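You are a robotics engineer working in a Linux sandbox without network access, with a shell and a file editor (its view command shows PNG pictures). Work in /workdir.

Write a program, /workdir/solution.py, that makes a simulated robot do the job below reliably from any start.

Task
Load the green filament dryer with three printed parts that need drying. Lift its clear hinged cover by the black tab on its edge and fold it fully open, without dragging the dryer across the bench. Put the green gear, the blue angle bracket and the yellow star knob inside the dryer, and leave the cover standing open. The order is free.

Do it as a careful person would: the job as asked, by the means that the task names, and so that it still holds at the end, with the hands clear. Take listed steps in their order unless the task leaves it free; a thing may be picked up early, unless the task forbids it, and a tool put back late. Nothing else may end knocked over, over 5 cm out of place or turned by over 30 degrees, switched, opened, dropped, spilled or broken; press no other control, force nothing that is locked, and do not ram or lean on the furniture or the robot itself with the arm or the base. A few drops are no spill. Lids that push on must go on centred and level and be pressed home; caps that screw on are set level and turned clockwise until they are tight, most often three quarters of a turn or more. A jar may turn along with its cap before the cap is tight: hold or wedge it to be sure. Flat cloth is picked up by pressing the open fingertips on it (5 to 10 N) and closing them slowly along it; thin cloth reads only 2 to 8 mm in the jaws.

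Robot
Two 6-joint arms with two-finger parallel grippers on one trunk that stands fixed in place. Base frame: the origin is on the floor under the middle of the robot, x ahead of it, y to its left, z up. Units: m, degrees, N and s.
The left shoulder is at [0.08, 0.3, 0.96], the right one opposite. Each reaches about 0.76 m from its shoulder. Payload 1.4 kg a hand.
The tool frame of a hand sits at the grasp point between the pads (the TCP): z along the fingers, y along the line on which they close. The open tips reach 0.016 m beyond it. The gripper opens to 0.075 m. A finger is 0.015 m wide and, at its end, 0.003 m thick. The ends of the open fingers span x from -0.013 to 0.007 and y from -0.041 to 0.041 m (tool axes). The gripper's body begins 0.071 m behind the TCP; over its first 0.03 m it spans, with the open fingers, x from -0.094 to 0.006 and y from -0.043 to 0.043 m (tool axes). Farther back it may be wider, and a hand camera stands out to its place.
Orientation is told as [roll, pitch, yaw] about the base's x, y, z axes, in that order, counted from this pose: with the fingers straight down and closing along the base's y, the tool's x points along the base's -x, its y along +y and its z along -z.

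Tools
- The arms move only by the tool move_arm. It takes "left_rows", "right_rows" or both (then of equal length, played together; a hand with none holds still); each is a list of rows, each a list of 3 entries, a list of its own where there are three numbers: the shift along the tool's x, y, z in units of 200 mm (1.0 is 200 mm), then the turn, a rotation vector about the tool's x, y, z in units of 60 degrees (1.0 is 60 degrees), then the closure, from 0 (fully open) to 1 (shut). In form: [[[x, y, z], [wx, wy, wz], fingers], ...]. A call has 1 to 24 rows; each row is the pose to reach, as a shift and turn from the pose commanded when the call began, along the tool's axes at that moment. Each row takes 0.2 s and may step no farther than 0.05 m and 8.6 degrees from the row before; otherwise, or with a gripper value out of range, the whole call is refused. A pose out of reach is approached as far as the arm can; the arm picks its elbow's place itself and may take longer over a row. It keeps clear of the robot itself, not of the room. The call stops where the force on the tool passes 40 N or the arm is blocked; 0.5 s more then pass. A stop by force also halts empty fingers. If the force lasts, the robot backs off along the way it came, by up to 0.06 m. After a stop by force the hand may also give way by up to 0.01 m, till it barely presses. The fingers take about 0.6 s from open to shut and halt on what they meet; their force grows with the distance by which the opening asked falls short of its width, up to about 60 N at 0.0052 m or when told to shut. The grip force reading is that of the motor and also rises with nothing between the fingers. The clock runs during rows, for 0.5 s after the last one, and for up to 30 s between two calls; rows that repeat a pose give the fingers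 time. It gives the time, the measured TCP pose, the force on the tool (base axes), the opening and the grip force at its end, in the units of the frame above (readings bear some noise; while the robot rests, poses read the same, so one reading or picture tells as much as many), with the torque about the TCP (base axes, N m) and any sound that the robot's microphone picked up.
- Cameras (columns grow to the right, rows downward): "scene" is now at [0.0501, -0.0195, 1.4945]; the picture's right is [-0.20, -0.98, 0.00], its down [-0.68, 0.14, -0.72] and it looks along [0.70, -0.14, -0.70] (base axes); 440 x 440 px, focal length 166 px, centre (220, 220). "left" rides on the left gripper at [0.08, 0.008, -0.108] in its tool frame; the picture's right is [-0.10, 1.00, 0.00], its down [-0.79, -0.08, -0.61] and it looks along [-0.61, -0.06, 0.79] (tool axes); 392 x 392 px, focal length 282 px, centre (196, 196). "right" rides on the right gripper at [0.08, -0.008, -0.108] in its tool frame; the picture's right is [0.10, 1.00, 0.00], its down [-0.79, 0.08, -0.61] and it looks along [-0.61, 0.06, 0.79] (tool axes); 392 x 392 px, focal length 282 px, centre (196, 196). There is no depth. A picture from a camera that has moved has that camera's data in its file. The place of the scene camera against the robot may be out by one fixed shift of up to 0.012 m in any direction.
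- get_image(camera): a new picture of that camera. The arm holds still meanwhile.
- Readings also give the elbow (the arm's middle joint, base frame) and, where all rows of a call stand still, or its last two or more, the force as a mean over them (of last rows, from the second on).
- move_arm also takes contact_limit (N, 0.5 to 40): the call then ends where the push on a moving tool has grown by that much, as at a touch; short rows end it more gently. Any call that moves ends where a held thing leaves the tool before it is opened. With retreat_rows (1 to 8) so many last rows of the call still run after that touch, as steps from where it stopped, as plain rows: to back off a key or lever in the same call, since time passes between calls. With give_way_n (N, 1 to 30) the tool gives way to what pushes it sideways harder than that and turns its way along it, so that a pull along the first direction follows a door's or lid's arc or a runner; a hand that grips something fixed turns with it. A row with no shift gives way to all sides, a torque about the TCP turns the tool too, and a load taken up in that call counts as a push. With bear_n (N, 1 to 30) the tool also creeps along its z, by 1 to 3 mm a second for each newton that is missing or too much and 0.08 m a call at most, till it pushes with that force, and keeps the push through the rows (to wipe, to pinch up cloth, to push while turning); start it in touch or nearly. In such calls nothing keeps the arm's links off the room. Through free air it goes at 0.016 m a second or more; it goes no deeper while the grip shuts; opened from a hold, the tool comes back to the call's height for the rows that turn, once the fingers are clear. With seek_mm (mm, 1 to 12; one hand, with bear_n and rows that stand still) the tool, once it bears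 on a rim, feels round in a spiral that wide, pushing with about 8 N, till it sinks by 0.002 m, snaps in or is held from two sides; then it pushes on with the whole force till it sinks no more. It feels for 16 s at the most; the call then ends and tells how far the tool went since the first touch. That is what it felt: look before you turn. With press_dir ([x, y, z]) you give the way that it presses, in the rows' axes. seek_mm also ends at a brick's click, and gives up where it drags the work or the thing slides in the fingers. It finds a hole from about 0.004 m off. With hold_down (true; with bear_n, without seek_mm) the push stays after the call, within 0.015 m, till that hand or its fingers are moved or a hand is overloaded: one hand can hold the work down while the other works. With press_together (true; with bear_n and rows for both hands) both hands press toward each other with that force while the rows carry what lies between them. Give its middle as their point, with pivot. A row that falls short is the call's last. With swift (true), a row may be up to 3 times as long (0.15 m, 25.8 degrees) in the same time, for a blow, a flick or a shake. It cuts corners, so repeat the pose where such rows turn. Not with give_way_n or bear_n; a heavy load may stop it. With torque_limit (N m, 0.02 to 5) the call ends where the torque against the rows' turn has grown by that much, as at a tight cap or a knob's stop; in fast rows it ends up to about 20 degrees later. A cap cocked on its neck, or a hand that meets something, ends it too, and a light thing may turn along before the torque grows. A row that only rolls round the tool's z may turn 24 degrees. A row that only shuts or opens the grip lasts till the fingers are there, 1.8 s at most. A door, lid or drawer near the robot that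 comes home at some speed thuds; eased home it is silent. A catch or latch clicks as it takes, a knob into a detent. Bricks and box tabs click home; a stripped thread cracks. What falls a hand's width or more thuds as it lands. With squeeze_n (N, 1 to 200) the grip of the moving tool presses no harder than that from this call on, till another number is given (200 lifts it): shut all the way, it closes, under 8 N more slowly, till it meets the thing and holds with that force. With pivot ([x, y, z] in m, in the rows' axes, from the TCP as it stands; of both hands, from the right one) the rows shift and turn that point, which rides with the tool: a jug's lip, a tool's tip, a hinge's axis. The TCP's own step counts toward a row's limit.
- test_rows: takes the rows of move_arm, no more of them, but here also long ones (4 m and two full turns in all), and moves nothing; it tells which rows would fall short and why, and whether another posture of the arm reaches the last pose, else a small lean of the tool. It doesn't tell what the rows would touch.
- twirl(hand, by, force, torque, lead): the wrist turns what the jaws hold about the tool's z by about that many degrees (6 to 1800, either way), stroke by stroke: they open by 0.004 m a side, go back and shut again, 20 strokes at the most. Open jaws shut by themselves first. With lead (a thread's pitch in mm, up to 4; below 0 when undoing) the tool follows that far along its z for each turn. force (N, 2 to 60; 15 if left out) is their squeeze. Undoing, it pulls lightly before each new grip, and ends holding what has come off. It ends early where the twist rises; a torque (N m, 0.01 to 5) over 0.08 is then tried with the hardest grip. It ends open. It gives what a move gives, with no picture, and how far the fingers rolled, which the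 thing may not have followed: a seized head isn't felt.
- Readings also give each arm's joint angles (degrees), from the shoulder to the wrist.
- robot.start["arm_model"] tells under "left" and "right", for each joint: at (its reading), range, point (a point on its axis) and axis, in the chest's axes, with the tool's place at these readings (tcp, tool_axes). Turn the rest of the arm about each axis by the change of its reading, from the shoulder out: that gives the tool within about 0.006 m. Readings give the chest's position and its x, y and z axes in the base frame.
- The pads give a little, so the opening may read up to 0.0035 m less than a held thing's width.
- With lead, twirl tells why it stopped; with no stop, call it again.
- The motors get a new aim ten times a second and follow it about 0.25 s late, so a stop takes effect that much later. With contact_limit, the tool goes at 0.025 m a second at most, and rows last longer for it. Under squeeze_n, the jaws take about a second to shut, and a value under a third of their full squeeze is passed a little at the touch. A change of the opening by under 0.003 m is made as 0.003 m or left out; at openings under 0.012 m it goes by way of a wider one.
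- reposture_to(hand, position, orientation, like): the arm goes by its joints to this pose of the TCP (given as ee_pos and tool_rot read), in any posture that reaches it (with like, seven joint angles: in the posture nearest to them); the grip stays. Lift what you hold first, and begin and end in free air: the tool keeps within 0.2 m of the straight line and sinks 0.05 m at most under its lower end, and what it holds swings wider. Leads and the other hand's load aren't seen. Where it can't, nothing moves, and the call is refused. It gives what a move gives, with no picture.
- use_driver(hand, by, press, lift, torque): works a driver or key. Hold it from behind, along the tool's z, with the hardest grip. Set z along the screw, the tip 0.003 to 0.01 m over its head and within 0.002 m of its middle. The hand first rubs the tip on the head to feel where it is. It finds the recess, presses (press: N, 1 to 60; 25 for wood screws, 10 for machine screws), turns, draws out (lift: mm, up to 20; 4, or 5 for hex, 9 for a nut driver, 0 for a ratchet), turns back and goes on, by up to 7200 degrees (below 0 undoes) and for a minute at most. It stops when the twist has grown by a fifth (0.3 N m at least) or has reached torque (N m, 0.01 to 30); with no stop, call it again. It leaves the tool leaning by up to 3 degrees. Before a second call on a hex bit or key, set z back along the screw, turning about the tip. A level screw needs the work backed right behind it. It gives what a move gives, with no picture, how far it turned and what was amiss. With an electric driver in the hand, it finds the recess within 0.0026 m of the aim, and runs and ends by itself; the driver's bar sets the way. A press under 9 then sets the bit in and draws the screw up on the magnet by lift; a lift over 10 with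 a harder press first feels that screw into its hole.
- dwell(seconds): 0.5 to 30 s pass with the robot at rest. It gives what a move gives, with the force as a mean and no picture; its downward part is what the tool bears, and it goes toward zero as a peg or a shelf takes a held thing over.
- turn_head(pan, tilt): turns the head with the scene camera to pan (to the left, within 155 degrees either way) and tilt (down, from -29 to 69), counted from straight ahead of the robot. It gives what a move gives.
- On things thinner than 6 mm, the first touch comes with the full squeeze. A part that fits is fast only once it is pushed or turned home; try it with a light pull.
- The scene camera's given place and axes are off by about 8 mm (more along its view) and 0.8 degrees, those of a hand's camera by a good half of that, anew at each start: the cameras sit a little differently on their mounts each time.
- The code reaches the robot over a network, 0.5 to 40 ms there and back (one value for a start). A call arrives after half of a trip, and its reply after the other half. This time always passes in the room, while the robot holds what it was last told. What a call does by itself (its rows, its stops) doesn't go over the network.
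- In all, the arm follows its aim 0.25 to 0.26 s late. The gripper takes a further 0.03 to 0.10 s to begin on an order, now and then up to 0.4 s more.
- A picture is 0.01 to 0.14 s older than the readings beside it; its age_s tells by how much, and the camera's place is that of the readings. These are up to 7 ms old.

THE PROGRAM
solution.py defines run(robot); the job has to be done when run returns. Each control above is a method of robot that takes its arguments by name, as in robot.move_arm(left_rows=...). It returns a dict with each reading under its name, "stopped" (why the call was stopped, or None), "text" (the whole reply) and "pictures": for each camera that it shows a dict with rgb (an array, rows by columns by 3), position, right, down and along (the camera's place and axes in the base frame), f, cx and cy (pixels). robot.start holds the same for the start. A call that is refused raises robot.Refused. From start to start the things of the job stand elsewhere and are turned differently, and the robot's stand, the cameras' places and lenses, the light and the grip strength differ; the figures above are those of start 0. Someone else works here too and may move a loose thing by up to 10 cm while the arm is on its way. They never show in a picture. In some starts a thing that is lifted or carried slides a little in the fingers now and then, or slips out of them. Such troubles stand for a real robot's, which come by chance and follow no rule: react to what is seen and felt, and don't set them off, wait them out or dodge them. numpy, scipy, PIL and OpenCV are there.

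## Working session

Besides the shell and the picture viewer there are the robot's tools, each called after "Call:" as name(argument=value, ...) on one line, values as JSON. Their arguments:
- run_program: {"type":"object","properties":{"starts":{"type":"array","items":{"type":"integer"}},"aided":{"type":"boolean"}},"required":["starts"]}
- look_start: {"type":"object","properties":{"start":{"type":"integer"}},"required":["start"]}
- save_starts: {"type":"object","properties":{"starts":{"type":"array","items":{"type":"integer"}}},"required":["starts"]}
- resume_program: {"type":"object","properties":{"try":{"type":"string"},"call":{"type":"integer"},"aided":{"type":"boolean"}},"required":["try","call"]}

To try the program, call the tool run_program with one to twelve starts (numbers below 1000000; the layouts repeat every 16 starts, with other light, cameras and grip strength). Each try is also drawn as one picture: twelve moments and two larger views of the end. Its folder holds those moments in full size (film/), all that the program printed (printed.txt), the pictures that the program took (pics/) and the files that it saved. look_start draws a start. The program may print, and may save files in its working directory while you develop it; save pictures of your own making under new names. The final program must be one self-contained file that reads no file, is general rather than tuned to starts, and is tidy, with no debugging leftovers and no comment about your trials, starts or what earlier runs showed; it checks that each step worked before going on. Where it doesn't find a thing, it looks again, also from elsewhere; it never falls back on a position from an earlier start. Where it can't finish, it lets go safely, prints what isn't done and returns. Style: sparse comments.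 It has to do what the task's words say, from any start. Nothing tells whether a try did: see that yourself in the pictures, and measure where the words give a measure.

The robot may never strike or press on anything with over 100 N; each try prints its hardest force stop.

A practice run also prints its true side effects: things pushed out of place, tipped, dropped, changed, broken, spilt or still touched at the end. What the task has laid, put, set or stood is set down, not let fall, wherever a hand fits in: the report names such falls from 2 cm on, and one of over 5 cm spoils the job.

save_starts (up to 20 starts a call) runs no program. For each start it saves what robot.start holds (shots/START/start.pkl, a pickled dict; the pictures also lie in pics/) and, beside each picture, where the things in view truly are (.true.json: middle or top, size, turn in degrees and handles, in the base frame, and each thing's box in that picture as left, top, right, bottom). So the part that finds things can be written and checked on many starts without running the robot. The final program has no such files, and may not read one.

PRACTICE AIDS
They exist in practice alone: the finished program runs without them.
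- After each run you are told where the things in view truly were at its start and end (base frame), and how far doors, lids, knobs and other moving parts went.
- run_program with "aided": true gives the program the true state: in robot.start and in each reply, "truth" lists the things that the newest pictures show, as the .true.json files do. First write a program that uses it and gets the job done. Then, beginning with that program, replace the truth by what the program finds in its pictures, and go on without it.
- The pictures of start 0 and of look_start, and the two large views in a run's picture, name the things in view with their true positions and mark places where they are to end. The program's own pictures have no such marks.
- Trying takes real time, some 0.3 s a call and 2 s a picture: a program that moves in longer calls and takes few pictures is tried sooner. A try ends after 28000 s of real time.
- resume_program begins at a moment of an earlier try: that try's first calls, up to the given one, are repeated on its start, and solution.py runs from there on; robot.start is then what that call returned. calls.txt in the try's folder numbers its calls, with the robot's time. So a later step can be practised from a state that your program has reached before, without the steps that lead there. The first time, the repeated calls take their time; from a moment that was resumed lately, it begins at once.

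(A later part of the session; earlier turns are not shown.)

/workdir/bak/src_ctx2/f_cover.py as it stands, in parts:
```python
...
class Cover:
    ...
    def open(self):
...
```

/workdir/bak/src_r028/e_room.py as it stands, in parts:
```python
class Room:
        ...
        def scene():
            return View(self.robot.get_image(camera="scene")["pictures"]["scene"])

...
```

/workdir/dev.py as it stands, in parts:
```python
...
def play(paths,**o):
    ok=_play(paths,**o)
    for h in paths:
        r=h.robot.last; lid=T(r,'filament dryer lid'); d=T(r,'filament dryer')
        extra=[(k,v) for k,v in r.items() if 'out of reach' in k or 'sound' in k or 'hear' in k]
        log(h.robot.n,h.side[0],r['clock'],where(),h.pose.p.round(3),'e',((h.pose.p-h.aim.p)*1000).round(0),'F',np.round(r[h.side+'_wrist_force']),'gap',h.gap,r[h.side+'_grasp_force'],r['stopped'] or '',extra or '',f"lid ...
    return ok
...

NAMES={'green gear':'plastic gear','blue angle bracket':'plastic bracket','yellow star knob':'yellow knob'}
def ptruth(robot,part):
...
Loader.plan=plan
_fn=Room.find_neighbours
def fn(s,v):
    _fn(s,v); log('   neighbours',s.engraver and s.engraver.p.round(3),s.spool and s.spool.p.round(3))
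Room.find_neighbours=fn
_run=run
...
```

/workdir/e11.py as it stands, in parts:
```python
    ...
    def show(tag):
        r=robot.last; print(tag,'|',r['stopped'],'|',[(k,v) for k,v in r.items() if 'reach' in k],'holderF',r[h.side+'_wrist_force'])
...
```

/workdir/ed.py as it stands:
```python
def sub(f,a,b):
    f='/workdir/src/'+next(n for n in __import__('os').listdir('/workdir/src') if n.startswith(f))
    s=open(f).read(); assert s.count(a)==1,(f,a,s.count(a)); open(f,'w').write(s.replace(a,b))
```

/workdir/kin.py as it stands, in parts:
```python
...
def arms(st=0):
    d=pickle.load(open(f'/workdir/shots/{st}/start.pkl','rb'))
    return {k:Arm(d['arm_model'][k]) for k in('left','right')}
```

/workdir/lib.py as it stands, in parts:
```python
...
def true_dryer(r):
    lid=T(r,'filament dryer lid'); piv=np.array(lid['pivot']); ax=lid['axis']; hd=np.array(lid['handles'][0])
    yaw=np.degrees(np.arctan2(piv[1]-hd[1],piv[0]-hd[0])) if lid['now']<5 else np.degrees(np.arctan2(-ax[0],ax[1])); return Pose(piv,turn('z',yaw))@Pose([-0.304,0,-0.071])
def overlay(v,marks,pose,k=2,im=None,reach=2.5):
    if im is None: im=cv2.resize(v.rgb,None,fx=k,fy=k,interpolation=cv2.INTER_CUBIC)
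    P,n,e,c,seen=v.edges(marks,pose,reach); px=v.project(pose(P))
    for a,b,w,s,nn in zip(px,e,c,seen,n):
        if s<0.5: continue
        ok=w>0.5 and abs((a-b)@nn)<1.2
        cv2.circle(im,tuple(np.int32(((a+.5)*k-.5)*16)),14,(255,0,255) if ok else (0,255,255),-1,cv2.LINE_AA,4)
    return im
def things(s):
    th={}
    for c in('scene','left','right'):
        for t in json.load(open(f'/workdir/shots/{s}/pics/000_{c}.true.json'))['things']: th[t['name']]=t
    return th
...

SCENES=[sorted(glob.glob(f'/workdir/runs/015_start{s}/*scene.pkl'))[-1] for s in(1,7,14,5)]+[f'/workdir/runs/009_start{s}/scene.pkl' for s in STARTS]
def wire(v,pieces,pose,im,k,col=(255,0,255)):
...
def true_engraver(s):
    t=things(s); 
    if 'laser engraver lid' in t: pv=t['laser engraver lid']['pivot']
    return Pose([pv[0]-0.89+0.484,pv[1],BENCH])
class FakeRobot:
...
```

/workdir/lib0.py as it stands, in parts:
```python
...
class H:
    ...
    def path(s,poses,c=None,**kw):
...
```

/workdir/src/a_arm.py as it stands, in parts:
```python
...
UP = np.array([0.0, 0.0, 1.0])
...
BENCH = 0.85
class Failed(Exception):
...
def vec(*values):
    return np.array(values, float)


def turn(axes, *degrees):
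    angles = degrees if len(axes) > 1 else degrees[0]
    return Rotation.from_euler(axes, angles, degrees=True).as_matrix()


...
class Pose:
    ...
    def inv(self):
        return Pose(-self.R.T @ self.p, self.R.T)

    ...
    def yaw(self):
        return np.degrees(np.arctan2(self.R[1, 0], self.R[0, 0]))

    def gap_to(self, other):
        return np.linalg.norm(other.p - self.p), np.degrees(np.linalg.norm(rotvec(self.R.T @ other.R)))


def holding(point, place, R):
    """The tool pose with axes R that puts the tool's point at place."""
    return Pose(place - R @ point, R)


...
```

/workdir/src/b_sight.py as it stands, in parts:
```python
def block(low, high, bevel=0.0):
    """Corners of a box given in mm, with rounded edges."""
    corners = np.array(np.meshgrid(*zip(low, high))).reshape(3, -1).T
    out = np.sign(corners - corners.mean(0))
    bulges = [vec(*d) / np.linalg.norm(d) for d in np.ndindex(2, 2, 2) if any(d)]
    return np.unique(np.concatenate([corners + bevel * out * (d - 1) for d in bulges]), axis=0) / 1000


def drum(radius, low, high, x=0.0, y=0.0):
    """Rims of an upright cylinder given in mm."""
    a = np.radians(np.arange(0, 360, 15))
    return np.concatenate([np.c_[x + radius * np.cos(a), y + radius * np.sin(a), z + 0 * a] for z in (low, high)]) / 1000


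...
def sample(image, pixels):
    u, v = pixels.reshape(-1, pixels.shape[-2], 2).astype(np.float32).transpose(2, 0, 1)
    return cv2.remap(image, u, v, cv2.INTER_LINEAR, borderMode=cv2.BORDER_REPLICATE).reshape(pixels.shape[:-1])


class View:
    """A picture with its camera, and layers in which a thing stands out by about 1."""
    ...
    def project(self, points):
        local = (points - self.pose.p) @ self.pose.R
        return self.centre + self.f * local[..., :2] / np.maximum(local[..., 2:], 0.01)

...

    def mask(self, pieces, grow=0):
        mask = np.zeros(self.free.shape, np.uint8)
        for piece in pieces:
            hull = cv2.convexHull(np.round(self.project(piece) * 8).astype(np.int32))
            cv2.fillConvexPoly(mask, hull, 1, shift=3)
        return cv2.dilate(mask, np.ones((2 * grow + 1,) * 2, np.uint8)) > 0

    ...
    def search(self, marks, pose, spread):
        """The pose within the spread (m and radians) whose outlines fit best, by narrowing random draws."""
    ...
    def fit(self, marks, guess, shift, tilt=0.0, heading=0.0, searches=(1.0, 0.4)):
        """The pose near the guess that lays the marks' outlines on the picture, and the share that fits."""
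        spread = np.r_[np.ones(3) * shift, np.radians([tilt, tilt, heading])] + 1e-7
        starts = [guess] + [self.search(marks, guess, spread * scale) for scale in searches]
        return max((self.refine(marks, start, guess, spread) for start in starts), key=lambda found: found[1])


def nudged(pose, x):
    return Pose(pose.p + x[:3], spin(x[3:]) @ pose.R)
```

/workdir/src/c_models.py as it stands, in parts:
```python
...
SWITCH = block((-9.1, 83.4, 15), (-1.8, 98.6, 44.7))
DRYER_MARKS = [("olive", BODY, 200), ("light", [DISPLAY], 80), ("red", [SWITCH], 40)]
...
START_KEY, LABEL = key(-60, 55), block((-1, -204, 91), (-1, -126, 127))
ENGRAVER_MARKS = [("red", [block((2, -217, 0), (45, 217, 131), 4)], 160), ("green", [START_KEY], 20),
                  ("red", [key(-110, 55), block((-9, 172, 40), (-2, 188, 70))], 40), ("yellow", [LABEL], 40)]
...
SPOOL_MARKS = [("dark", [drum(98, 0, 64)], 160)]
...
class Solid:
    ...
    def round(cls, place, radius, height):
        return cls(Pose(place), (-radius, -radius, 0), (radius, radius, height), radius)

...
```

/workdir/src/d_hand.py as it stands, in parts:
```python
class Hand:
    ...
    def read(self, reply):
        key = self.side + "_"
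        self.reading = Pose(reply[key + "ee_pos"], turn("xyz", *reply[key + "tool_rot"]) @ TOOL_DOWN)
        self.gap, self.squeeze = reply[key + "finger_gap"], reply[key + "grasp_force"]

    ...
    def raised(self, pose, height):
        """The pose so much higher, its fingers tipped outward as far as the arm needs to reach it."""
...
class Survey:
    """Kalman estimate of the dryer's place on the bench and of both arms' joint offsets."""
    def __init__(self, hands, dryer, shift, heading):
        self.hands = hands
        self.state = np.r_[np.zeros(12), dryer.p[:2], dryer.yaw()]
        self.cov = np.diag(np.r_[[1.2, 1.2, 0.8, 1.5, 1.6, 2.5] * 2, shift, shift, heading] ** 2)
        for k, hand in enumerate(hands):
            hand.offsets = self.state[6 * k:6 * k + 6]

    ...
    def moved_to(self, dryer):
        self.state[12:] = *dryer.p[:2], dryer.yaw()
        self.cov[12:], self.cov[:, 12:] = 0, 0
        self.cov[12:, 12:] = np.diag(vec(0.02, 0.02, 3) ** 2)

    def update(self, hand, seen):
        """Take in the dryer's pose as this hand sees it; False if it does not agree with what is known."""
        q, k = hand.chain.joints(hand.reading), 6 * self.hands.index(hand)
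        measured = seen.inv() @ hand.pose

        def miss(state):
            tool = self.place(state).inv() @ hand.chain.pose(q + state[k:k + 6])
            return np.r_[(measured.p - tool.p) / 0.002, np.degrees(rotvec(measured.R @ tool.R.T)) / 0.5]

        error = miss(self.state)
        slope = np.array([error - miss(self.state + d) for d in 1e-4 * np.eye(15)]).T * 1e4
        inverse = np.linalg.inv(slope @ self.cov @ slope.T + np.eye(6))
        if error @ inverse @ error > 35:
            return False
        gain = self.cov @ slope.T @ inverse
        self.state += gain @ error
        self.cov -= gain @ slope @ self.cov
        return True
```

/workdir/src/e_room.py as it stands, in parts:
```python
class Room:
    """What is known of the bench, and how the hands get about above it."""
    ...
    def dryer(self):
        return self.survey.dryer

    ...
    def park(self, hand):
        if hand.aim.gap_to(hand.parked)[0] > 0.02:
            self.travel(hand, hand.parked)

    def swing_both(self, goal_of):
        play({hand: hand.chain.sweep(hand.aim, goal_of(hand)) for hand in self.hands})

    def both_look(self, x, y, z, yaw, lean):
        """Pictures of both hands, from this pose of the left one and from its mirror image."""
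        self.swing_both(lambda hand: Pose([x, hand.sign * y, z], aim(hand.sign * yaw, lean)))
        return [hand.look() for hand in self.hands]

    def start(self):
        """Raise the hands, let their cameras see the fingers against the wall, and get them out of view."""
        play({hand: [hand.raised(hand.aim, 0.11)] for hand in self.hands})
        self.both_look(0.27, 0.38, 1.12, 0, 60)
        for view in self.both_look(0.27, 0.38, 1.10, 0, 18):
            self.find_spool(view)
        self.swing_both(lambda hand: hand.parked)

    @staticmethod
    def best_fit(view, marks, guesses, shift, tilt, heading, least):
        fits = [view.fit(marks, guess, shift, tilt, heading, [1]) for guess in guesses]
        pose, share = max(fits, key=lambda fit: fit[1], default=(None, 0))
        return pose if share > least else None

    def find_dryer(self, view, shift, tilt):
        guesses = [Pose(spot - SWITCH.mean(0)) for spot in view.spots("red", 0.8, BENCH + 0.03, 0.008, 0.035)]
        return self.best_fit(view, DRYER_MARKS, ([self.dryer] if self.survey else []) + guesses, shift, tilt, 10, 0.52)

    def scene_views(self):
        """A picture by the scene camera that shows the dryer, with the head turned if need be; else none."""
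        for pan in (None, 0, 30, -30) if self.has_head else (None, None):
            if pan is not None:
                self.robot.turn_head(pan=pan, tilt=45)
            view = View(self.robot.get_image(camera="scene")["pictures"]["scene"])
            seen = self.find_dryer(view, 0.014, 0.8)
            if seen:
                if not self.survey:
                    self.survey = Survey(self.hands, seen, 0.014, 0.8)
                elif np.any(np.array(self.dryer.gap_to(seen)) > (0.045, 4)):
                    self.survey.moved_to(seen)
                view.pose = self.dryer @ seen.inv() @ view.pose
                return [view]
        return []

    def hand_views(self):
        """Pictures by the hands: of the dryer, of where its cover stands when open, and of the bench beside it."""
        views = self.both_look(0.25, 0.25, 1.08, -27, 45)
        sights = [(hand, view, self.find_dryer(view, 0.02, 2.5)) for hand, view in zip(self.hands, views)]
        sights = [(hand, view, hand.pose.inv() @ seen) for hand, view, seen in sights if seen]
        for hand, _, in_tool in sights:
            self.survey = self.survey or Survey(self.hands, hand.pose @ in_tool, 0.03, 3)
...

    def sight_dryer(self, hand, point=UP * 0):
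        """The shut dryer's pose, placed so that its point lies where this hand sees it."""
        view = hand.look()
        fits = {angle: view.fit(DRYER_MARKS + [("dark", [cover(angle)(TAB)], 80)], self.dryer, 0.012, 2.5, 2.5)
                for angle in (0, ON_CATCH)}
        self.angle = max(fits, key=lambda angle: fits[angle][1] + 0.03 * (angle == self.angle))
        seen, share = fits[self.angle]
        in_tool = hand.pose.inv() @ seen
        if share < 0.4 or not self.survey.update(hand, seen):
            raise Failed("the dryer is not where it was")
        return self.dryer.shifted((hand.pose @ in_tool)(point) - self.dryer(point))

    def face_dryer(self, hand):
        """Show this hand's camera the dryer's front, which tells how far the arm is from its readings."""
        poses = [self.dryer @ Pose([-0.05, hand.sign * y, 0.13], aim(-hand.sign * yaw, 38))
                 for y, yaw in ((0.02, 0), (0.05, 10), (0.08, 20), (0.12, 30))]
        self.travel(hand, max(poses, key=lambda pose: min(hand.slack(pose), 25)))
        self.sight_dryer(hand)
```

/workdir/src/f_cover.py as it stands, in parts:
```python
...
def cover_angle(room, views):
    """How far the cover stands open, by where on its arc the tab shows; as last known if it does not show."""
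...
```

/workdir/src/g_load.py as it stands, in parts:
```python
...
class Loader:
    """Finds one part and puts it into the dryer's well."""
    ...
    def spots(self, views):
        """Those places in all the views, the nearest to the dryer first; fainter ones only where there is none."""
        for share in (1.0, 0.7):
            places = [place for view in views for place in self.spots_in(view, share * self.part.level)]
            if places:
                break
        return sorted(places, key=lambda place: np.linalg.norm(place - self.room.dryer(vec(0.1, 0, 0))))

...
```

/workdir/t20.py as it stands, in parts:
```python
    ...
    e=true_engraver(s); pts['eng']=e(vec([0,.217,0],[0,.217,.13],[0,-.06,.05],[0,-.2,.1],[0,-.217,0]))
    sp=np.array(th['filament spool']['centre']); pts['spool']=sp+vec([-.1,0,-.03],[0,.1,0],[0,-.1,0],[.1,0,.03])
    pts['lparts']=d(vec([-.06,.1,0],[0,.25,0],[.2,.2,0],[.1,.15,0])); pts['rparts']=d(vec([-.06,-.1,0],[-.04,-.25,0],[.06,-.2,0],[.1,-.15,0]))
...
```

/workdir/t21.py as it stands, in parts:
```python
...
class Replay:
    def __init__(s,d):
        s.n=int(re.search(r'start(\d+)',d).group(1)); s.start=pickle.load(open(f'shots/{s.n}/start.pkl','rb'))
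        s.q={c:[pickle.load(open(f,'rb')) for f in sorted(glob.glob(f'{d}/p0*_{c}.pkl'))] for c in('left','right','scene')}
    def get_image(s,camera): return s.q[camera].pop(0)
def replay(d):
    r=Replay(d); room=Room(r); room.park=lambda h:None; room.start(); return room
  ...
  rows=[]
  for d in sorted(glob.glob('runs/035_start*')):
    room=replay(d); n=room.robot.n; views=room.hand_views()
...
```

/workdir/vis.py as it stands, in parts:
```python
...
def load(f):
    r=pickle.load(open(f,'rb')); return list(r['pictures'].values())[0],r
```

View /workdir/pics/m.png

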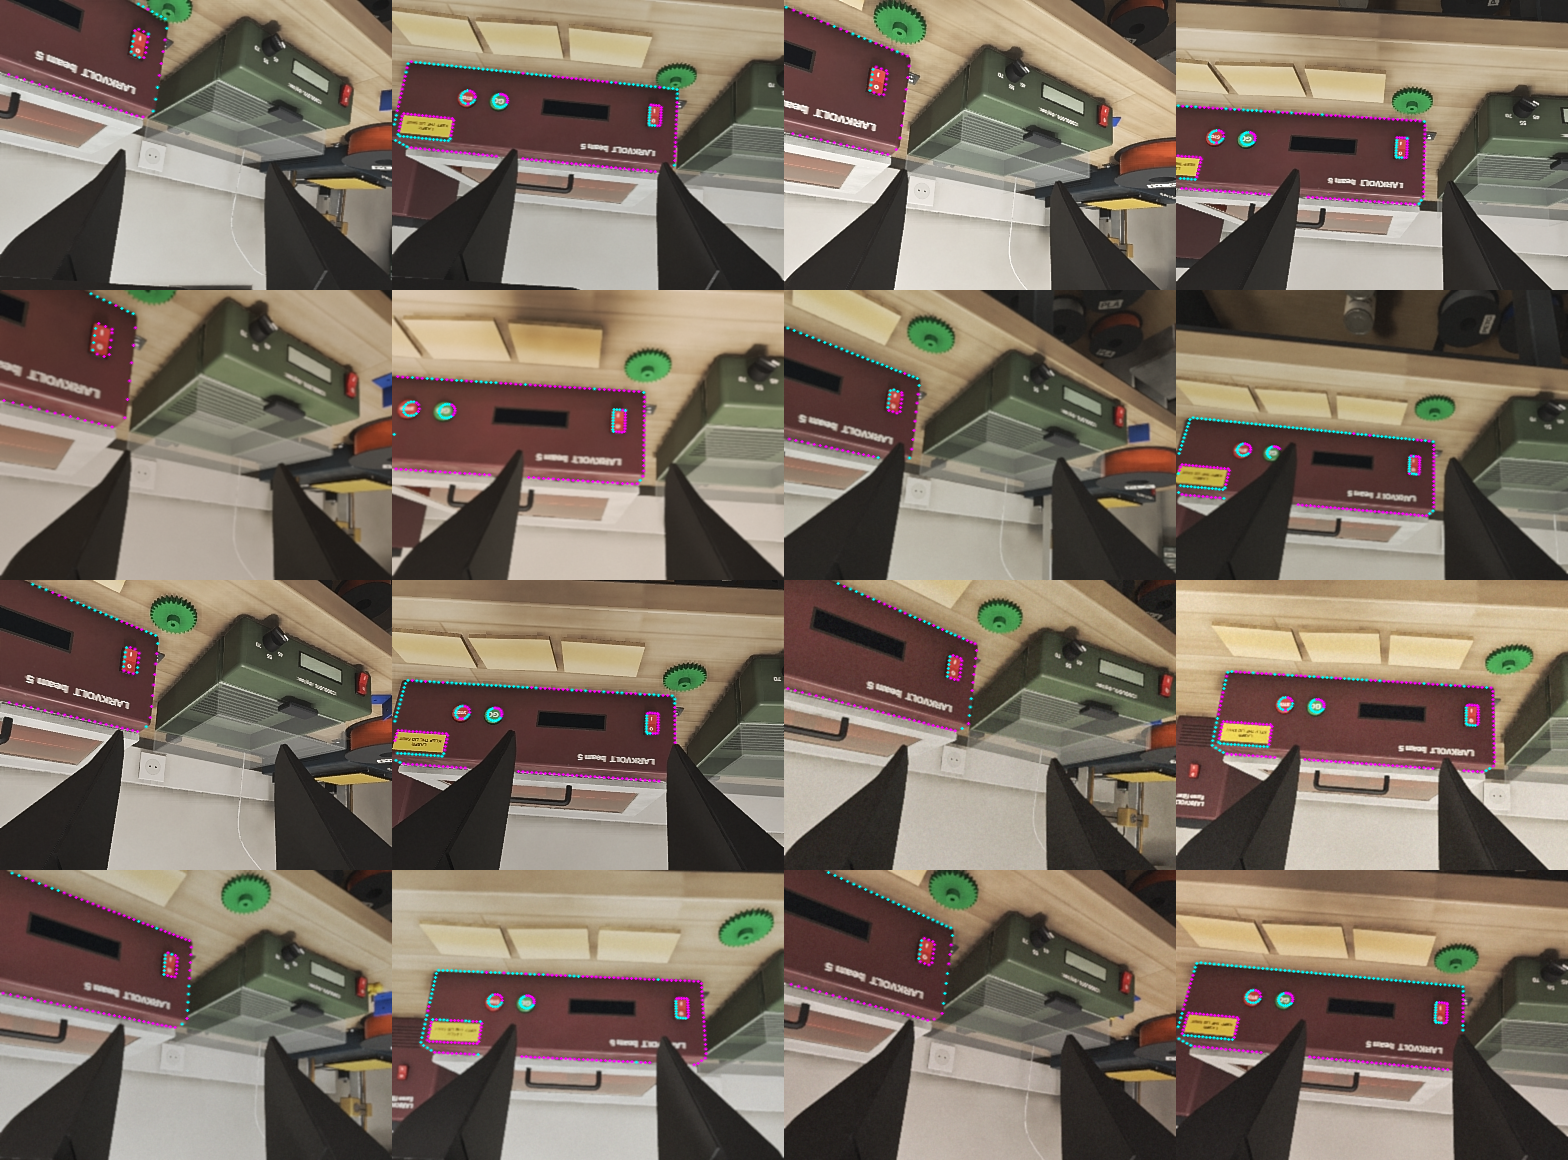

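```bash
cd /workdir && cat > t22.py <<'E'
from t21 import *
import os
data=[]
def truths(room,n):
    th=things(n%16); td=true_dryer({'truth':list(th.values())}); M=room.dryer@td.inv()
    return M@true_engraver(n%16), M(np.r_[th['filament spool']['centre'][:2],BENCH])
if not os.path.exists('/tmp/t22.pkl'):
  for d in sorted(glob.glob('runs/035_start*')):
    room=replay(d); n=room.robot.n; views=room.hand_views(); data.append((f'hand{n}',views,*truths(room,n)))
    room=replay(d); room.has_head=False; room.robot.q['scene']*=2; views=room.scene_views()
    if views: data.append((f'scene{n}',views,*truths(room,n)))
    else: print('no dryer',n)
  for d in sorted(glob.glob('runs/028_start*')):
    n=int(re.search(r'start(\d+)',d).group(1)); room=Room(FakeRobot(n,pickle.load(open(sorted(glob.glob(d+'/*scene.pkl'))[0],'rb'))['pictures']['scene'])); room.has_head=False
    views=room.scene_views(); data.append((f'head{n}',views,*truths(room,n)))
  pickle.dump(data,open('/tmp/t22.pkl','wb'))
data=pickle.load(open('/tmp/t22.pkl','rb'))
FRONT=[block((2,-217,0),(45,217,131),4)]
rest=ENGRAVER_MARKS[1:]
variants={'old':(ENGRAVER_MARKS,0.001,0),'old+':(ENGRAVER_MARKS,0.008,1),'dark':([("dark",FRONT,160)]+rest,0.008,1),'both':([("dark",FRONT,100),("red",FRONT,100)]+rest,0.008,1)}
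print(list(variants))
for name,views,E,S in data:
    out=[]
    for k,(marks,dz,tilt) in variants.items():
        fits=[]
        for v in views:
            g=[Pose(spot-mark.mean(0)) for layer,level,mark in(("green",0.45,START_KEY),("yellow",0.9,LABEL)) for spot in v.spots(layer,level,BENCH+mark[:,2].mean(),0.006,0.06)[:3]]
            fits+=[v.fit(marks,x,vec(.012,.012,dz),tilt,2,[1]) for x in g]
        c=vec(0,.2,.05)
        good=[f for f in fits if np.linalg.norm(f[0](c)-E(c))<0.04]; bad=[f[1] for f in fits if not np.linalg.norm(f[0](c)-E(c))<0.04]
        p,s=max(good,key=lambda f:f[1],default=(E,0)); e=(p(c)-E(c))*1000
        out.append('%.2f/%.2f %3.0f %3.0f'%(s,max(bad,default=0),e[0],e[1]))
    print('%-9s'%name,' | '.join(out),flush=True)
E
time python3 t22.py
```

```text
['old', 'old+', 'dark', 'both']
hand200   0.19/0.27 -17   8 | 0.59/0.16   9   5 | 0.72/0.34   4   4 | 0.67/0.23   7   5
scene200  0.72/0.23  -0  -2 | 0.73/0.21  -2  -3 | 0.82/0.25  -4  -5 | 0.78/0.29  -3  -5
hand211   0.42/0.16 -11  -4 | 0.67/0.16   1  -3 | 0.72/0.28  -2  -3 | 0.73/0.20  -0  -3
scene211  0.64/0.10   0  -2 | 0.65/0.11   4  -7 | 0.83/0.32   2  -3 | 0.75/0.19   2  -5
hand212   0.36/0.14  -6  -4 | 0.60/0.14   6  -2 | 0.71/0.35   4  -1 | 0.69/0.17   5  -1
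scene212  0.71/0.14  -5  -0 | 0.73/0.15   2  -4 | 0.83/0.30   0   1 | 0.80/0.17  -1  -1
hand214   0.57/0.17   3  -3 | 0.58/0.16  13 -18 | 0.73/0.31   2  -6 | 0.65/0.20  10 -12
scene214  0.71/0.09  -1   3 | 0.71/0.10   2   1 | 0.84/0.22   3   3 | 0.78/0.14   4   2
hand220   0.55/0.12  -3   4 | 0.59/0.20  -2  -3 | 0.74/0.18   0   1 | 0.65/0.14  -2  -3
scene220  0.67/0.09  -3   0 | 0.67/0.17   1  -1 | 0.83/0.28  -1   3 | 0.78/0.19   1   0
hand221   0.60/0.10  -2   5 | 0.60/0.13   5  -4 | 0.75/0.19   1   2 | 0.67/0.16   3   0
scene221  0.61/0.10   1   0 | 0.60/0.10   4   2 | 0.72/0.32  -2  -3 | 0.70/0.21   2   0
hand233   0.27/0.25 -15   8 | 0.52/0.20   6   1 | 0.65/0.33   1  -1 | 0.64/0.19   4   0
scene233  0.00/0.06   0   0 | 0.00/0.06   0   0 | 0.00/0.19   0   0 | 0.00/0.13   0   0
hand242   0.29/0.14 -32  13 | 0.48/0.16   5  -1 | 0.71/0.39   2  -1 | 0.60/0.16   3  -1
scene242  0.52/0.10  -2   0 | 0.53/0.10   2   3 | 0.73/0.20   1   2 | 0.65/0.19   2   3
hand270   0.42/0.22   1   1 | 0.68/0.14  18  16 | 0.78/0.31  15  16 | 0.75/0.23  16  16
scene270  0.56/0.00  -5   6 | 0.57/0.00  -9   9 | 0.65/0.00 -10  12 | 0.60/0.00  -9  11
hand279   0.23/0.15 -22   1 | 0.57/0.16   0   6 | 0.63/0.26  -2   6 | 0.64/0.17  -1   6
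scene279  0.59/0.19   0  -1 | 0.60/0.19   0  -1 | 0.85/0.28  -1   1 | 0.74/0.17  -0  -1
hand288   0.25/0.26  -9  -6 | 0.59/0.13  10  -1 | 0.73/0.40   5  -1 | 0.67/0.15   6  -1
scene288  0.64/0.07  -3   3 | 0.65/0.07  -1   1 | 0.83/0.27   1  -0 | 0.75/0.20  -1   2
hand289   0.33/0.20   1  -1 | 0.56/0.32  12 -15 | 0.78/0.44   5  -3 | 0.64/0.39   8  -8
scene289  0.34/0.17 -16  32 | 0.37/0.19 -20  27 | 0.51/0.33 -18  26 | 0.44/0.23 -19  26
head16    0.74/0.10   1   0 | 0.75/0.10   4  -1 | 0.83/0.32   3   3 | 0.82/0.22   4   1
head17    0.58/0.09  -4  -0 | 0.62/0.10   2  -3 | 0.83/0.37   1   2 | 0.74/0.18   3  -1
head18    0.69/0.13  -3   1 | 0.69/0.14   4  -6 | 0.82/0.33   1   1 | 0.78/0.24   2  -0
head19    0.76/0.10   1   1 | 0.76/0.14   3  -1 | 0.82/0.37   1   3 | 0.83/0.24   2   1
head20    0.63/0.14  -2   1 | 0.62/0.15  -0   0 | 0.84/0.29  -2   3 | 0.74/0.19   1  -1
head21    0.63/0.15  -5  11 | 0.68/0.16   3  -0 | 0.84/0.28  -1   4 | 0.77/0.21  -0   3
head22    0.72/0.10  -2   7 | 0.77/0.09   3   1 | 0.85/0.22   2   4 | 0.82/0.15   4   3
head23    0.70/0.22  -1  -1 | 0.69/0.22   0  -3 | 0.85/0.25  -2   3 | 0.78/0.21  -1  -0
head24    0.73/0.11  -2  -4 | 0.75/0.11  -1  -3 | 0.85/0.40  -3   1 | 0.82/0.26  -2  -0
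head25    0.76/0.16   0   0 | 0.76/0.15   3  -2 | 0.84/0.31   0   2 | 0.83/0.22   1   1
head26    0.53/0.14   4  -1 | 0.53/0.14  14 -17 | 0.66/0.26   3   5 | 0.60/0.18   4   2
head27    0.54/0.08  -8  -1 | 0.58/0.09  -2  -5 | 0.83/0.32  -2   0 | 0.75/0.22  -2  -1
real	5m9.486s
user	5m11.847s
sys	0m21.411s
```

```bash
cd /workdir && python3 - <<'E'
import glob,re,numpy as np
from collections import defaultdict
S=defaultdict(list)
for f in sorted(glob.glob('runs/02[5-8]_start*/dev.txt')+glob.glob('runs/034*/dev.txt')):
    L=[l for l in open(f) if 'sight_dryer olive' in l]
    for a,b in zip(L[::2],L[1::2]):
        l=max((a,b),key=lambda l:float(re.search(r'share ([\d.]+)',l)[1]))
        k=re.search(r'(hold_down|take_tab)(>face_dryer)?>sight',l); k=k[0] if k else '?'
        m=np.array(re.search(r'moved \[(.*?)\]',l)[1].split(),float)
        S[k].append((float(re.search(r'share ([\d.]+)',l)[1]),np.linalg.norm(m)))
for k,v in S.items():
    v=np.array(v); print(k,len(v),'share',np.sort(v[:,0])[:5],'moved',np.sort(v[:,1])[-5:].round(),np.median(v[:,1]).round(1))
E
```

```text
hold_down>face_dryer>sight 26 share [0.77 0.77 0.77 0.78 0.79] moved [28. 29. 32. 38. 44.] 15.1
hold_down>sight 26 share [0.61 0.61 0.62 0.63 0.64] moved [5. 5. 6. 7. 7.] 3.8
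take_tab>face_dryer>sight 26 share [0.75 0.76 0.77 0.78 0.78] moved [21. 21. 23. 24. 28.] 12.6
take_tab>sight 44 share [0.78 0.81 0.82 0.82 0.83] moved [3. 3. 4. 4. 6.] 1.3
? 4 share [0.62 0.62 0.81 0.87] moved [ 4.  5.  8. 16.] 6.7
```

```bash
cd /workdir && python3 - <<'E'
from ed import sub
s=open('src/e_room.py').read()
a=s.index('    def start(self):'); b=s.index('    def sight_dryer(')
new='''    def start(self):
        """Raise the hands, let their cameras see the fingers against wall and bench, and get them out of view."""
        play({hand: [hand.raised(hand.aim, 0.11)] for hand in self.hands})
        self.both_look(0.27, 0.38, 1.12, 0, 60)
        self.find_spool(self.both_look(0.27, 0.38, 1.10, 0, 18))
        self.swing_both(lambda hand: hand.parked)

    def find_dryer(self, view, shift, tilt):
        """Gives what sets the view's camera right by where the dryer shows, or None if it does not show."""
        guesses = [Pose(spot - SWITCH.mean(0)) for spot in view.spots("red", 0.8, BENCH + 0.03, 0.008, 0.035)]
        guesses += [self.dryer] if self.survey else []
        seen = best_fit([(view, guess) for guess in guesses], DRYER_MARKS, 0.6, shift, tilt, 10)
        if not seen:
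            return None
        if not self.survey:
            self.survey = Survey(self.hands, seen, shift, tilt)
        elif np.any(np.array(self.dryer.gap_to(on_bench(seen))) > (0.045, 5)):
            self.survey.moved_to(seen)
        return self.dryer @ seen.inv()

    def find_engraver(self, views):
        guesses = [(view, Pose(spot - mark.mean(0)))
                   for view, (layer, level, mark) in product(views, (("green", 0.45, START_KEY), ("yellow", 0.9, LABEL)))
                   for spot in view.spots(layer, level, BENCH + mark[:, 2].mean(), 0.006, 0.06)[:3]]
        seen = best_fit(guesses, ENGRAVER_MARKS, 0.53, vec(0.012, 0.012, 0.008), 1, 2)
        self.engraver = on_bench(seen, vec(0, 0.2, 0.05)) if seen else self.engraver

    def find_spool(self, views):
        guesses = [(view, Pose(place)) for view in views for place in view.dark_drums(0.099, 0.064)]
        guesses += [(view, self.spool) for view in views if self.spool]
        self.spool = best_fit(guesses, SPOOL_MARKS, 0.55, vec(0.012, 0.012, 0.001), 0, 0) or self.spool

    def scene_views(self):
        """A picture by the scene camera that shows the dryer, with the head turned if need be."""
        for pan in (None, 0, 30, -30) if self.has_head else (None,):
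            if pan is not None:
                self.robot.turn_head(pan=pan, tilt=45)
            view = View(self.robot.get_image(camera="scene")["pictures"]["scene"])
            correction = self.find_dryer(view, 0.014, 0.8)
            if correction:
                view.pose = correction @ view.pose
                return [view]
        return []

    def hand_views(self):
        """Pictures by each hand that finds the dryer: of that with its cover, and of the bench on the hand's side."""
        pairs = zip(self.both_look(0.25, 0.25, 1.08, -27, 45), self.both_look(0.21, 0.31, 1.06, 6, 38))
        self.swing_both(lambda hand: hand.parked)
        views = []
        for pair in pairs:
            correction = self.find_dryer(pair[0], 0.02, 2.5)
            for view in pair if correction else ():
                view.pose = correction @ view.pose
                views.append(view)
        return views

    def overview(self):
        """Pictures of the whole bench; the hands' come first where the scene camera has to look past the arms."""
        for hand in self.hands:
            self.park(hand)
        views = []
        for look in (self.scene_views, self.hand_views)[::1 if self.has_head else -1]:
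            new = look()
            self.find_engraver(new)
            self.find_spool(new)
            views += new
            if views and self.engraver and self.spool:
                break
        if not views:
            raise Failed("the dryer is not to be seen")
        return views

'''
open('src/e_room.py','w').write(s[:a]+new+s[b:])
sub('e','''    def sight_dryer(self, hand, point=UP * 0):''','''    def sight_dryer(self, hand, point=UP * 0, shift=0.012):''')
sub('e','''self.dryer, 0.012, 2.5, 2.5)''','''self.dryer, shift, 2.5, 2.5)''')
sub('e','''        if share < 0.4 or not self.survey.update(hand, seen):
            raise Failed("the dryer is not where it was")
''','''        if share < 0.48:
            raise Failed("the dryer is not where it was")
        self.survey.update(hand, seen)
''')
sub('e','''        self.sight_dryer(hand)
''','''        self.sight_dryer(hand, shift=0.02)
''')
sub('b','''    def mask(self, pieces, grow=0):''','''    def dark_drums(self, radius, height):
        """The two places on the bench where the outline of a dark drum of that size stands out most."""
        places = np.array(list(product(np.arange(0.3, 0.8, 0.012), np.arange(-0.8, 0.8, 0.012), [BENCH])))
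        ways = drum(1000, 0, 0)[:24]
        rim = places[:, None] + height * UP * ((places - self.pose.p) @ ways.T > 0)[..., None]
        inner, outer = (self.project(rim + (radius + d) * ways) for d in (-0.009, 0.009))
        step = np.clip(sample(self.layers["dark"], inner) - sample(self.layers["dark"], outer), -0.5, 0.7)
        score = (step * sample(self.free, inner) * sample(self.free, outer)).sum(1)
        first = places[score.argmax()]
        score[np.linalg.norm(places - first, axis=1) < radius] = -np.inf
        return first, places[score.argmax()]

    def mask(self, pieces, grow=0):''')
sub('b','''def nudged(pose, x):''','''def best_fit(guesses, marks, least, *spread):
    """The best pose that fits near any of the guesses, each in its view; None if under the least share of it fits."""
    fits = [view.fit(marks, guess, *spread, searches=[1]) for view, guess in guesses]
    pose, share = max(fits, key=lambda fit: fit[1], default=(None, 0))
    return pose if share > least else None


def on_bench(pose, point=0 * UP):
    """The pose stood upright on the bench, its point kept in place as seen from above."""
    upright = holding(point, pose(point), turn("z", pose.yaw()))
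    return Pose([*upright.p[:2], BENCH], upright.R)


def nudged(pose, x):''')
sub('c','''ENGRAVER_MARKS = [("red", [block''','''ENGRAVER_MARKS = [("dark", [block''')
sub('d','''        self.cov = np.diag(np.r_[[1.2, 1.2, 0.8, 1.5, 1.6, 2.5] * 2, shift, shift, heading] ** 2)
''','''        self.prior = np.diag(np.r_[[1.2, 1.2, 0.8, 1.5, 1.6, 2.5] * 2, shift, shift, heading] ** 2)
        self.cov = self.prior.copy()
''')
sub('d','''"""Take in the dryer's pose as this hand sees it; False if it does not agree with what is known."""''','''"""Take in the dryer's pose as this hand sees it, doubting what was known as far as it disagrees."""''')
sub('d','''        inverse = np.linalg.inv(slope @ self.cov @ slope.T + np.eye(6))
        if error @ inverse @ error > 35:
            return False
''','''        while error @ (inverse := np.linalg.inv(slope @ self.cov @ slope.T + np.eye(6))) @ error > 30:
            self.cov += self.prior / 4
''')
sub('d','''        self.cov -= gain @ slope @ self.cov
        return True
''','''        self.cov -= gain @ slope @ self.cov
''')
s=open('dev.py').read()
s=s.replace('''_fn=Room.find_neighbours''','''_fn=Room.find_spool''').replace('Room.find_neighbours=fn','Room.find_spool=fn'); open('dev.py','w').write(s)
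E
cat > t23.py <<'E'
from t21 import *
_bf=lib.best_fit
rec=[]
def bf(guesses,marks,least,*sp):
    fits=[v.fit(marks,g,*sp,searches=[1]) for v,g in guesses]
    pose,share=max(fits,key=lambda f:f[1],default=(None,0))
    other=max([f[1] for f in fits if np.linalg.norm(f[0].p-pose.p)>0.06],default=0)
    rec.append('%s %.2f/%.2f'%({id(DRYER_MARKS):'D',id(ENGRAVER_MARKS):'E',id(SPOOL_MARKS):'S'}[id(marks)],share,other))
    return pose if share>least else None
lib.best_fit=bf
NAMES={'green gear':'plastic gear','blue angle bracket':'plastic bracket','yellow star knob':'yellow knob'}
for d in sorted(glob.glob('runs/035_start*')):
    rec.clear(); room=replay(d); n=room.robot.n; room.has_head=False; th=dict(things(n%16)); 
    for q in room.robot.q.values():
        for p in q: th.update({t['name']:t for t in p['truth']})
    views=room.overview()
    td=true_dryer({'truth':list(th.values())}); M=room.dryer@td.inv(); c=vec(0,.2,0)
    r=lambda v:(v[:2]*1000).round()
    print(n,len(views),rec,'\n    D',r(room.dryer.p-td.p),round(room.dryer.yaw()-td.yaw(),1),'E',room.engraver and r(room.engraver(c)-(M@true_engraver(n%16))(c)),'S',room.spool and r(room.spool.p-M(th['filament spool']['centre'])),'angle',cover_angle(room,views),
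      [[int(1000*np.linalg.norm((p-M(th[NAMES[part.name]]['centre']))[:2])) for p in Loader(room,part).spots(views)] for part in room.parts],flush=True)
E
time python3 t23.py
```

```text
200 4 ['S 0.49/0.32', 'D 0.77/0.25', 'D 0.80/0.22', 'E 0.72/0.32', 'S 0.55/0.41'] 
    D [  7. -16.] -1.1 E [18.  5.] S [-3.  8.] angle 0.0 [[9, 10, 11], [10, 10, 16], [5, 15]]
211 5 ['S 0.47/0.41', 'D 0.77/0.39', 'D 0.83/0.19', 'E 0.74/0.29', 'S 0.52/0.49', 'D 0.84/0.30', 'E 0.83/0.22', 'S 0.40/0.19'] 
    D [  8. -20.] -1.4 E [ 2. -3.] S None angle 0 [[4, 2, 3, 8], [10, 5, 24, 9], [5, 5, 16, 886, 698]]
212 5 ['S 0.54/0.27', 'D 0.67/0.24', 'D 0.78/0.20', 'E 0.72/0.26', 'S 0.43/0.39', 'D 0.88/0.39', 'E 0.83/0.29', 'S 0.83/0.36'] 
    D [-4.  7.] -1.1 E [-0.  1.] S [-0. -1.] angle 0 [[20, 0, 6], [7, 4, 3, 22], [1, 34, 5, 914]]
214 4 ['S 0.66/0.44', 'D 0.75/0.33', 'D 0.80/0.31', 'E 0.72/0.30', 'S 0.55/0.42'] 
    D [ 3. -5.] -0.2 E [ 10. -10.] S [-1.  9.] angle 0.0 [[1, 5, 17], [6, 13, 20], [6, 22]]
220 5 ['S 0.44/0.28', 'D 0.70/0.29', 'D 0.76/0.24', 'E 0.75/0.22', 'S 0.51/0.37', 'D 0.92/0.39', 'E 0.83/0.29', 'S 0.83/0.39'] 
    D [-2.  7.] 1.7 E [2. 2.] S [-2. -4.] angle 0 [[0, 2, 9, 17], [7, 20, 6, 18], [6, 4, 22, 858]]
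221 4 ['S 0.72/0.23', 'D 0.73/0.27', 'D 0.76/0.31', 'E 0.75/0.21', 'S 0.55/0.38'] 
    D [-3. -6.] -1.2 E [1. 3.] S [-9. -0.] angle 0 [[2, 2, 6], [164, 9, 22], [7, 26]]
233 4 ['S 0.49/0.32', 'D 0.75/0.38', 'D 0.75/0.30', 'E 0.58/0.21', 'S 0.55/0.35'] 
    D [  2. -10.] -3.6 E [-1. -4.] S [-20.   2.] angle 0 [[13, 3, 13], [7, 28, 25], [7, 3, 28]]
242 4 ['S 0.47/0.28', 'D 0.75/0.30', 'D 0.71/0.26', 'E 0.69/0.39', 'S 0.57/0.39'] 
    D [  6. -10.] -1.9 E [19.  6.] S [-10.   6.] angle 0.0 [[4, 3, 4], [9, 11], [0, 22, 640]]
270 4 ['S 0.63/0.26', 'D 0.72/0.41', 'D 0.78/0.25', 'E 0.77/0.28', 'S 0.65/0.49'] 
    D [-4.  0.] -1.3 E [12. 12.] S [-22.  -6.] angle 0.0 [[3, 2, 27], [32, 26], [35, 7]]
279 4 ['S 0.72/0.24', 'D 0.68/0.24', 'D 0.75/0.30', 'E 0.67/0.26', 'S 0.41/0.40'] 
    D [-5. 12.] 3.6 E [1. 7.] S [24. -7.] angle 0.0 [[1, 19, 9], [44, 6, 8, 19], [16, 13, 479, 553]]
288 4 ['S 0.56/0.21', 'D 0.77/0.18', 'D 0.77/0.24', 'E 0.71/0.39', 'S 0.51/0.32'] 
    D [ 7. -9.] 1.3 E [19. -2.] S [ 8. 14.] angle 0.0 [[16, 9, 11], [8, 11], [7, 14]]
289 4 ['S 0.59/0.26', 'D 0.74/0.37', 'D 0.74/0.30', 'E 0.78/0.45', 'S 0.57/0.38'] 
    D [10. -0.] 0.9 E [ 5. -3.] S [-5.  8.] angle 0.0 [[3, 11, 10], [4, 12], [5, 19]]
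real	1m47.415s
user	1m43.582s
sys	0m12.767s
```

```bash
cd /workdir && cat > t24.py <<'E'
from t21 import *
data=pickle.load(open('/tmp/t22.pkl','rb'))
TOP=[drum(99,61,64)]; ALL=[drum(98,0,64)]; LOW=[drum(99,0,3),drum(85,3,61),drum(99,61,64)]
variants={'old':(SPOOL_MARKS,0.001,0),'old+':(SPOOL_MARKS,0.008,1),'top+all':([("dark",TOP,100),("dark",ALL,100)],0.008,1),'flanges':([("dark",TOP,80),("dark",LOW,120)],0.008,1),'fl0':([("dark",TOP,80),("dark",LOW,120)],0.004,0)}
print(list(variants)); ims=[]
for name,views,E,S in data:
    if name.startswith('head') and int(name[4:])%2: continue
    out=[]; G=[(v,Pose(p)) for v in (views[2:3]+views[:1] if len(views)>1 else views) for p in v.dark_drums(0.099,0.064)]
    for k,(marks,dz,tilt) in variants.items():
        fits=[(*v.fit(marks,x,vec(.012,.012,dz),tilt,0,[1]),v) for v,x in G]
        good=[f for f in fits if np.linalg.norm(f[0].p-S)<0.05]; bad=[f[1] for f in fits if not np.linalg.norm(f[0].p-S)<0.05]
        p,s,v=max(good,key=lambda f:f[1],default=(Pose(S),0,views[0])); e=(p.p-S)*1000
        out.append('%.2f/%.2f %3.0f %3.0f'%(s,max(bad,default=0),e[0],e[1]))
        if k=='flanges' and name.startswith('hand'): ims.append(overlay(v,marks,p,1)[:230])
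    print('%-9s'%name,' | '.join(out),flush=True)
cv2.imwrite('pics/m.png',np.vstack([np.hstack(ims[i:i+4]) for i in range(0,12,4)])[...,::-1])
E
time python3 t24.py
```

```text
['old', 'old+', 'top+all', 'flanges', 'fl0']
hand200   0.56/0.42  -7   5 | 0.56/0.49  -8   4 | 0.59/0.45  -7   5 | 0.65/0.43  -5   5 | 0.61/0.42  -5   5
scene200  0.77/0.44  -1  -1 | 0.77/0.43  -3  -3 | 0.72/0.36  -2  -3 | 0.72/0.34  -1  -1 | 0.72/0.35  -1  -1
hand211   0.58/0.41  -7   7 | 0.58/0.41  -7   7 | 0.56/0.43  -6   8 | 0.61/0.49  -4   8 | 0.59/0.44  -5   8
scene211  0.00/0.31   0   0 | 0.00/0.30   0   0 | 0.00/0.28   0   0 | 0.00/0.28   0   0 | 0.00/0.28   0   0
hand212   0.51/0.33 -10   3 | 0.58/0.41  -7   3 | 0.59/0.32  -5   4 | 0.61/0.31  -4   4 | 0.59/0.31  -5   3
scene212  0.83/0.36  -0  -1 | 0.83/0.34  -1  -2 | 0.78/0.34  -1  -2 | 0.77/0.32   0  -1 | 0.77/0.32   0  -1
hand214   0.00/0.49   0   0 | 0.00/0.49   0   0 | 0.00/0.42   0   0 | 0.00/0.43   0   0 | 0.00/0.42   0   0
scene214  0.81/0.37  -4   2 | 0.81/0.39  -7  -1 | 0.77/0.31  -6  -0 | 0.77/0.32  -4   1 | 0.75/0.29  -4   2
hand220   0.55/0.42 -12   4 | 0.58/0.43 -10   5 | 0.58/0.44  -9   5 | 0.62/0.41  -6   6 | 0.58/0.42  -7   5
scene220  0.83/0.41  -2  -4 | 0.83/0.39  -1  -4 | 0.79/0.37  -1  -3 | 0.78/0.34   0  -3 | 0.78/0.34  -0  -3
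hand221   0.54/0.35 -12   2 | 0.58/0.37 -11   3 | 0.59/0.30 -10   4 | 0.63/0.29  -6   5 | 0.60/0.31  -7   4
scene221  0.77/0.27  -2   3 | 0.79/0.28  -5  -4 | 0.76/0.30  -4  -3 | 0.76/0.25  -3  -1 | 0.75/0.25  -3   0
hand233   0.59/0.54 -12   3 | 0.58/0.56 -12   3 | 0.61/0.43 -11   4 | 0.63/0.39  -9   4 | 0.62/0.38 -10   3
scene233  0.00/0.32   0   0 | 0.00/0.30   0   0 | 0.00/0.27   0   0 | 0.00/0.25   0   0 | 0.00/0.22   0   0
hand242   0.57/0.42  -6   6 | 0.57/0.43  -6   6 | 0.58/0.44  -5   6 | 0.62/0.49  -3   7 | 0.61/0.49  -3   7
scene242  0.80/0.28   1  -1 | 0.80/0.28  -1  -4 | 0.74/0.25  -1  -4 | 0.72/0.22   1  -1 | 0.72/0.22   1  -1
hand270   0.62/0.47 -17  -2 | 0.65/0.46 -18  -1 | 0.67/0.45 -14   1 | 0.70/0.41 -12   2 | 0.57/0.36 -17  -2
scene270  0.00/0.42   0   0 | 0.00/0.41   0   0 | 0.00/0.35   0   0 | 0.00/0.34   0   0 | 0.00/0.31   0   0
hand279   0.39/0.42   3  -8 | 0.46/0.43  11  -7 | 0.54/0.36  17  -5 | 0.61/0.34  19  -5 | 0.31/0.33   3  -7
scene279  0.67/0.35   3   2 | 0.67/0.36   2   2 | 0.62/0.27   2   3 | 0.59/0.27   3   3 | 0.59/0.26   3   3
hand288   0.00/0.40   0   0 | 0.00/0.40   0   0 | 0.00/0.31   0   0 | 0.00/0.32   0   0 | 0.00/0.33   0   0
scene288  0.00/0.30   0   0 | 0.00/0.31   0   0 | 0.00/0.26   0   0 | 0.00/0.29   0   0 | 0.00/0.29   0   0
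hand289   0.57/0.39  -9   5 | 0.59/0.38 -10   5 | 0.60/0.31  -9   5 | 0.60/0.25  -5   7 | 0.59/0.25  -6   6
scene289  0.68/0.30   5  -5 | 0.67/0.32   7  -7 | 0.61/0.35   8  -9 | 0.60/0.37   9  -9 | 0.60/0.36   6  -7
head16    0.83/0.41  -6   0 | 0.83/0.42  -8  -2 | 0.79/0.35  -8  -1 | 0.77/0.36  -6  -0 | 0.77/0.35  -6   0
head18    0.80/0.40  -2   2 | 0.81/0.40  -4  -2 | 0.78/0.34  -4  -2 | 0.74/0.34  -2  -0 | 0.74/0.33  -2   0
head20    0.00/0.23   0   0 | 0.00/0.23   0   0 | 0.00/0.22   0   0 | 0.00/0.18   0   0 | 0.00/0.18   0   0
head22    0.78/0.36  -4   4 | 0.81/0.31  -9  -1 | 0.77/0.33  -8  -1 | 0.77/0.32  -7   1 | 0.76/0.32  -5   3
head24    0.80/0.44   1  -1 | 0.80/0.44  -1  -4 | 0.77/0.36  -0  -4 | 0.77/0.35   1  -2 | 0.76/0.34   2  -1
head26    0.00/0.28   0   0 | 0.00/0.28   0   0 | 0.00/0.38   0   0 | 0.00/0.35   0   0 | 0.00/0.23   0   0
real	0m59.120s
user	0m51.339s
sys	0m11.985s
```

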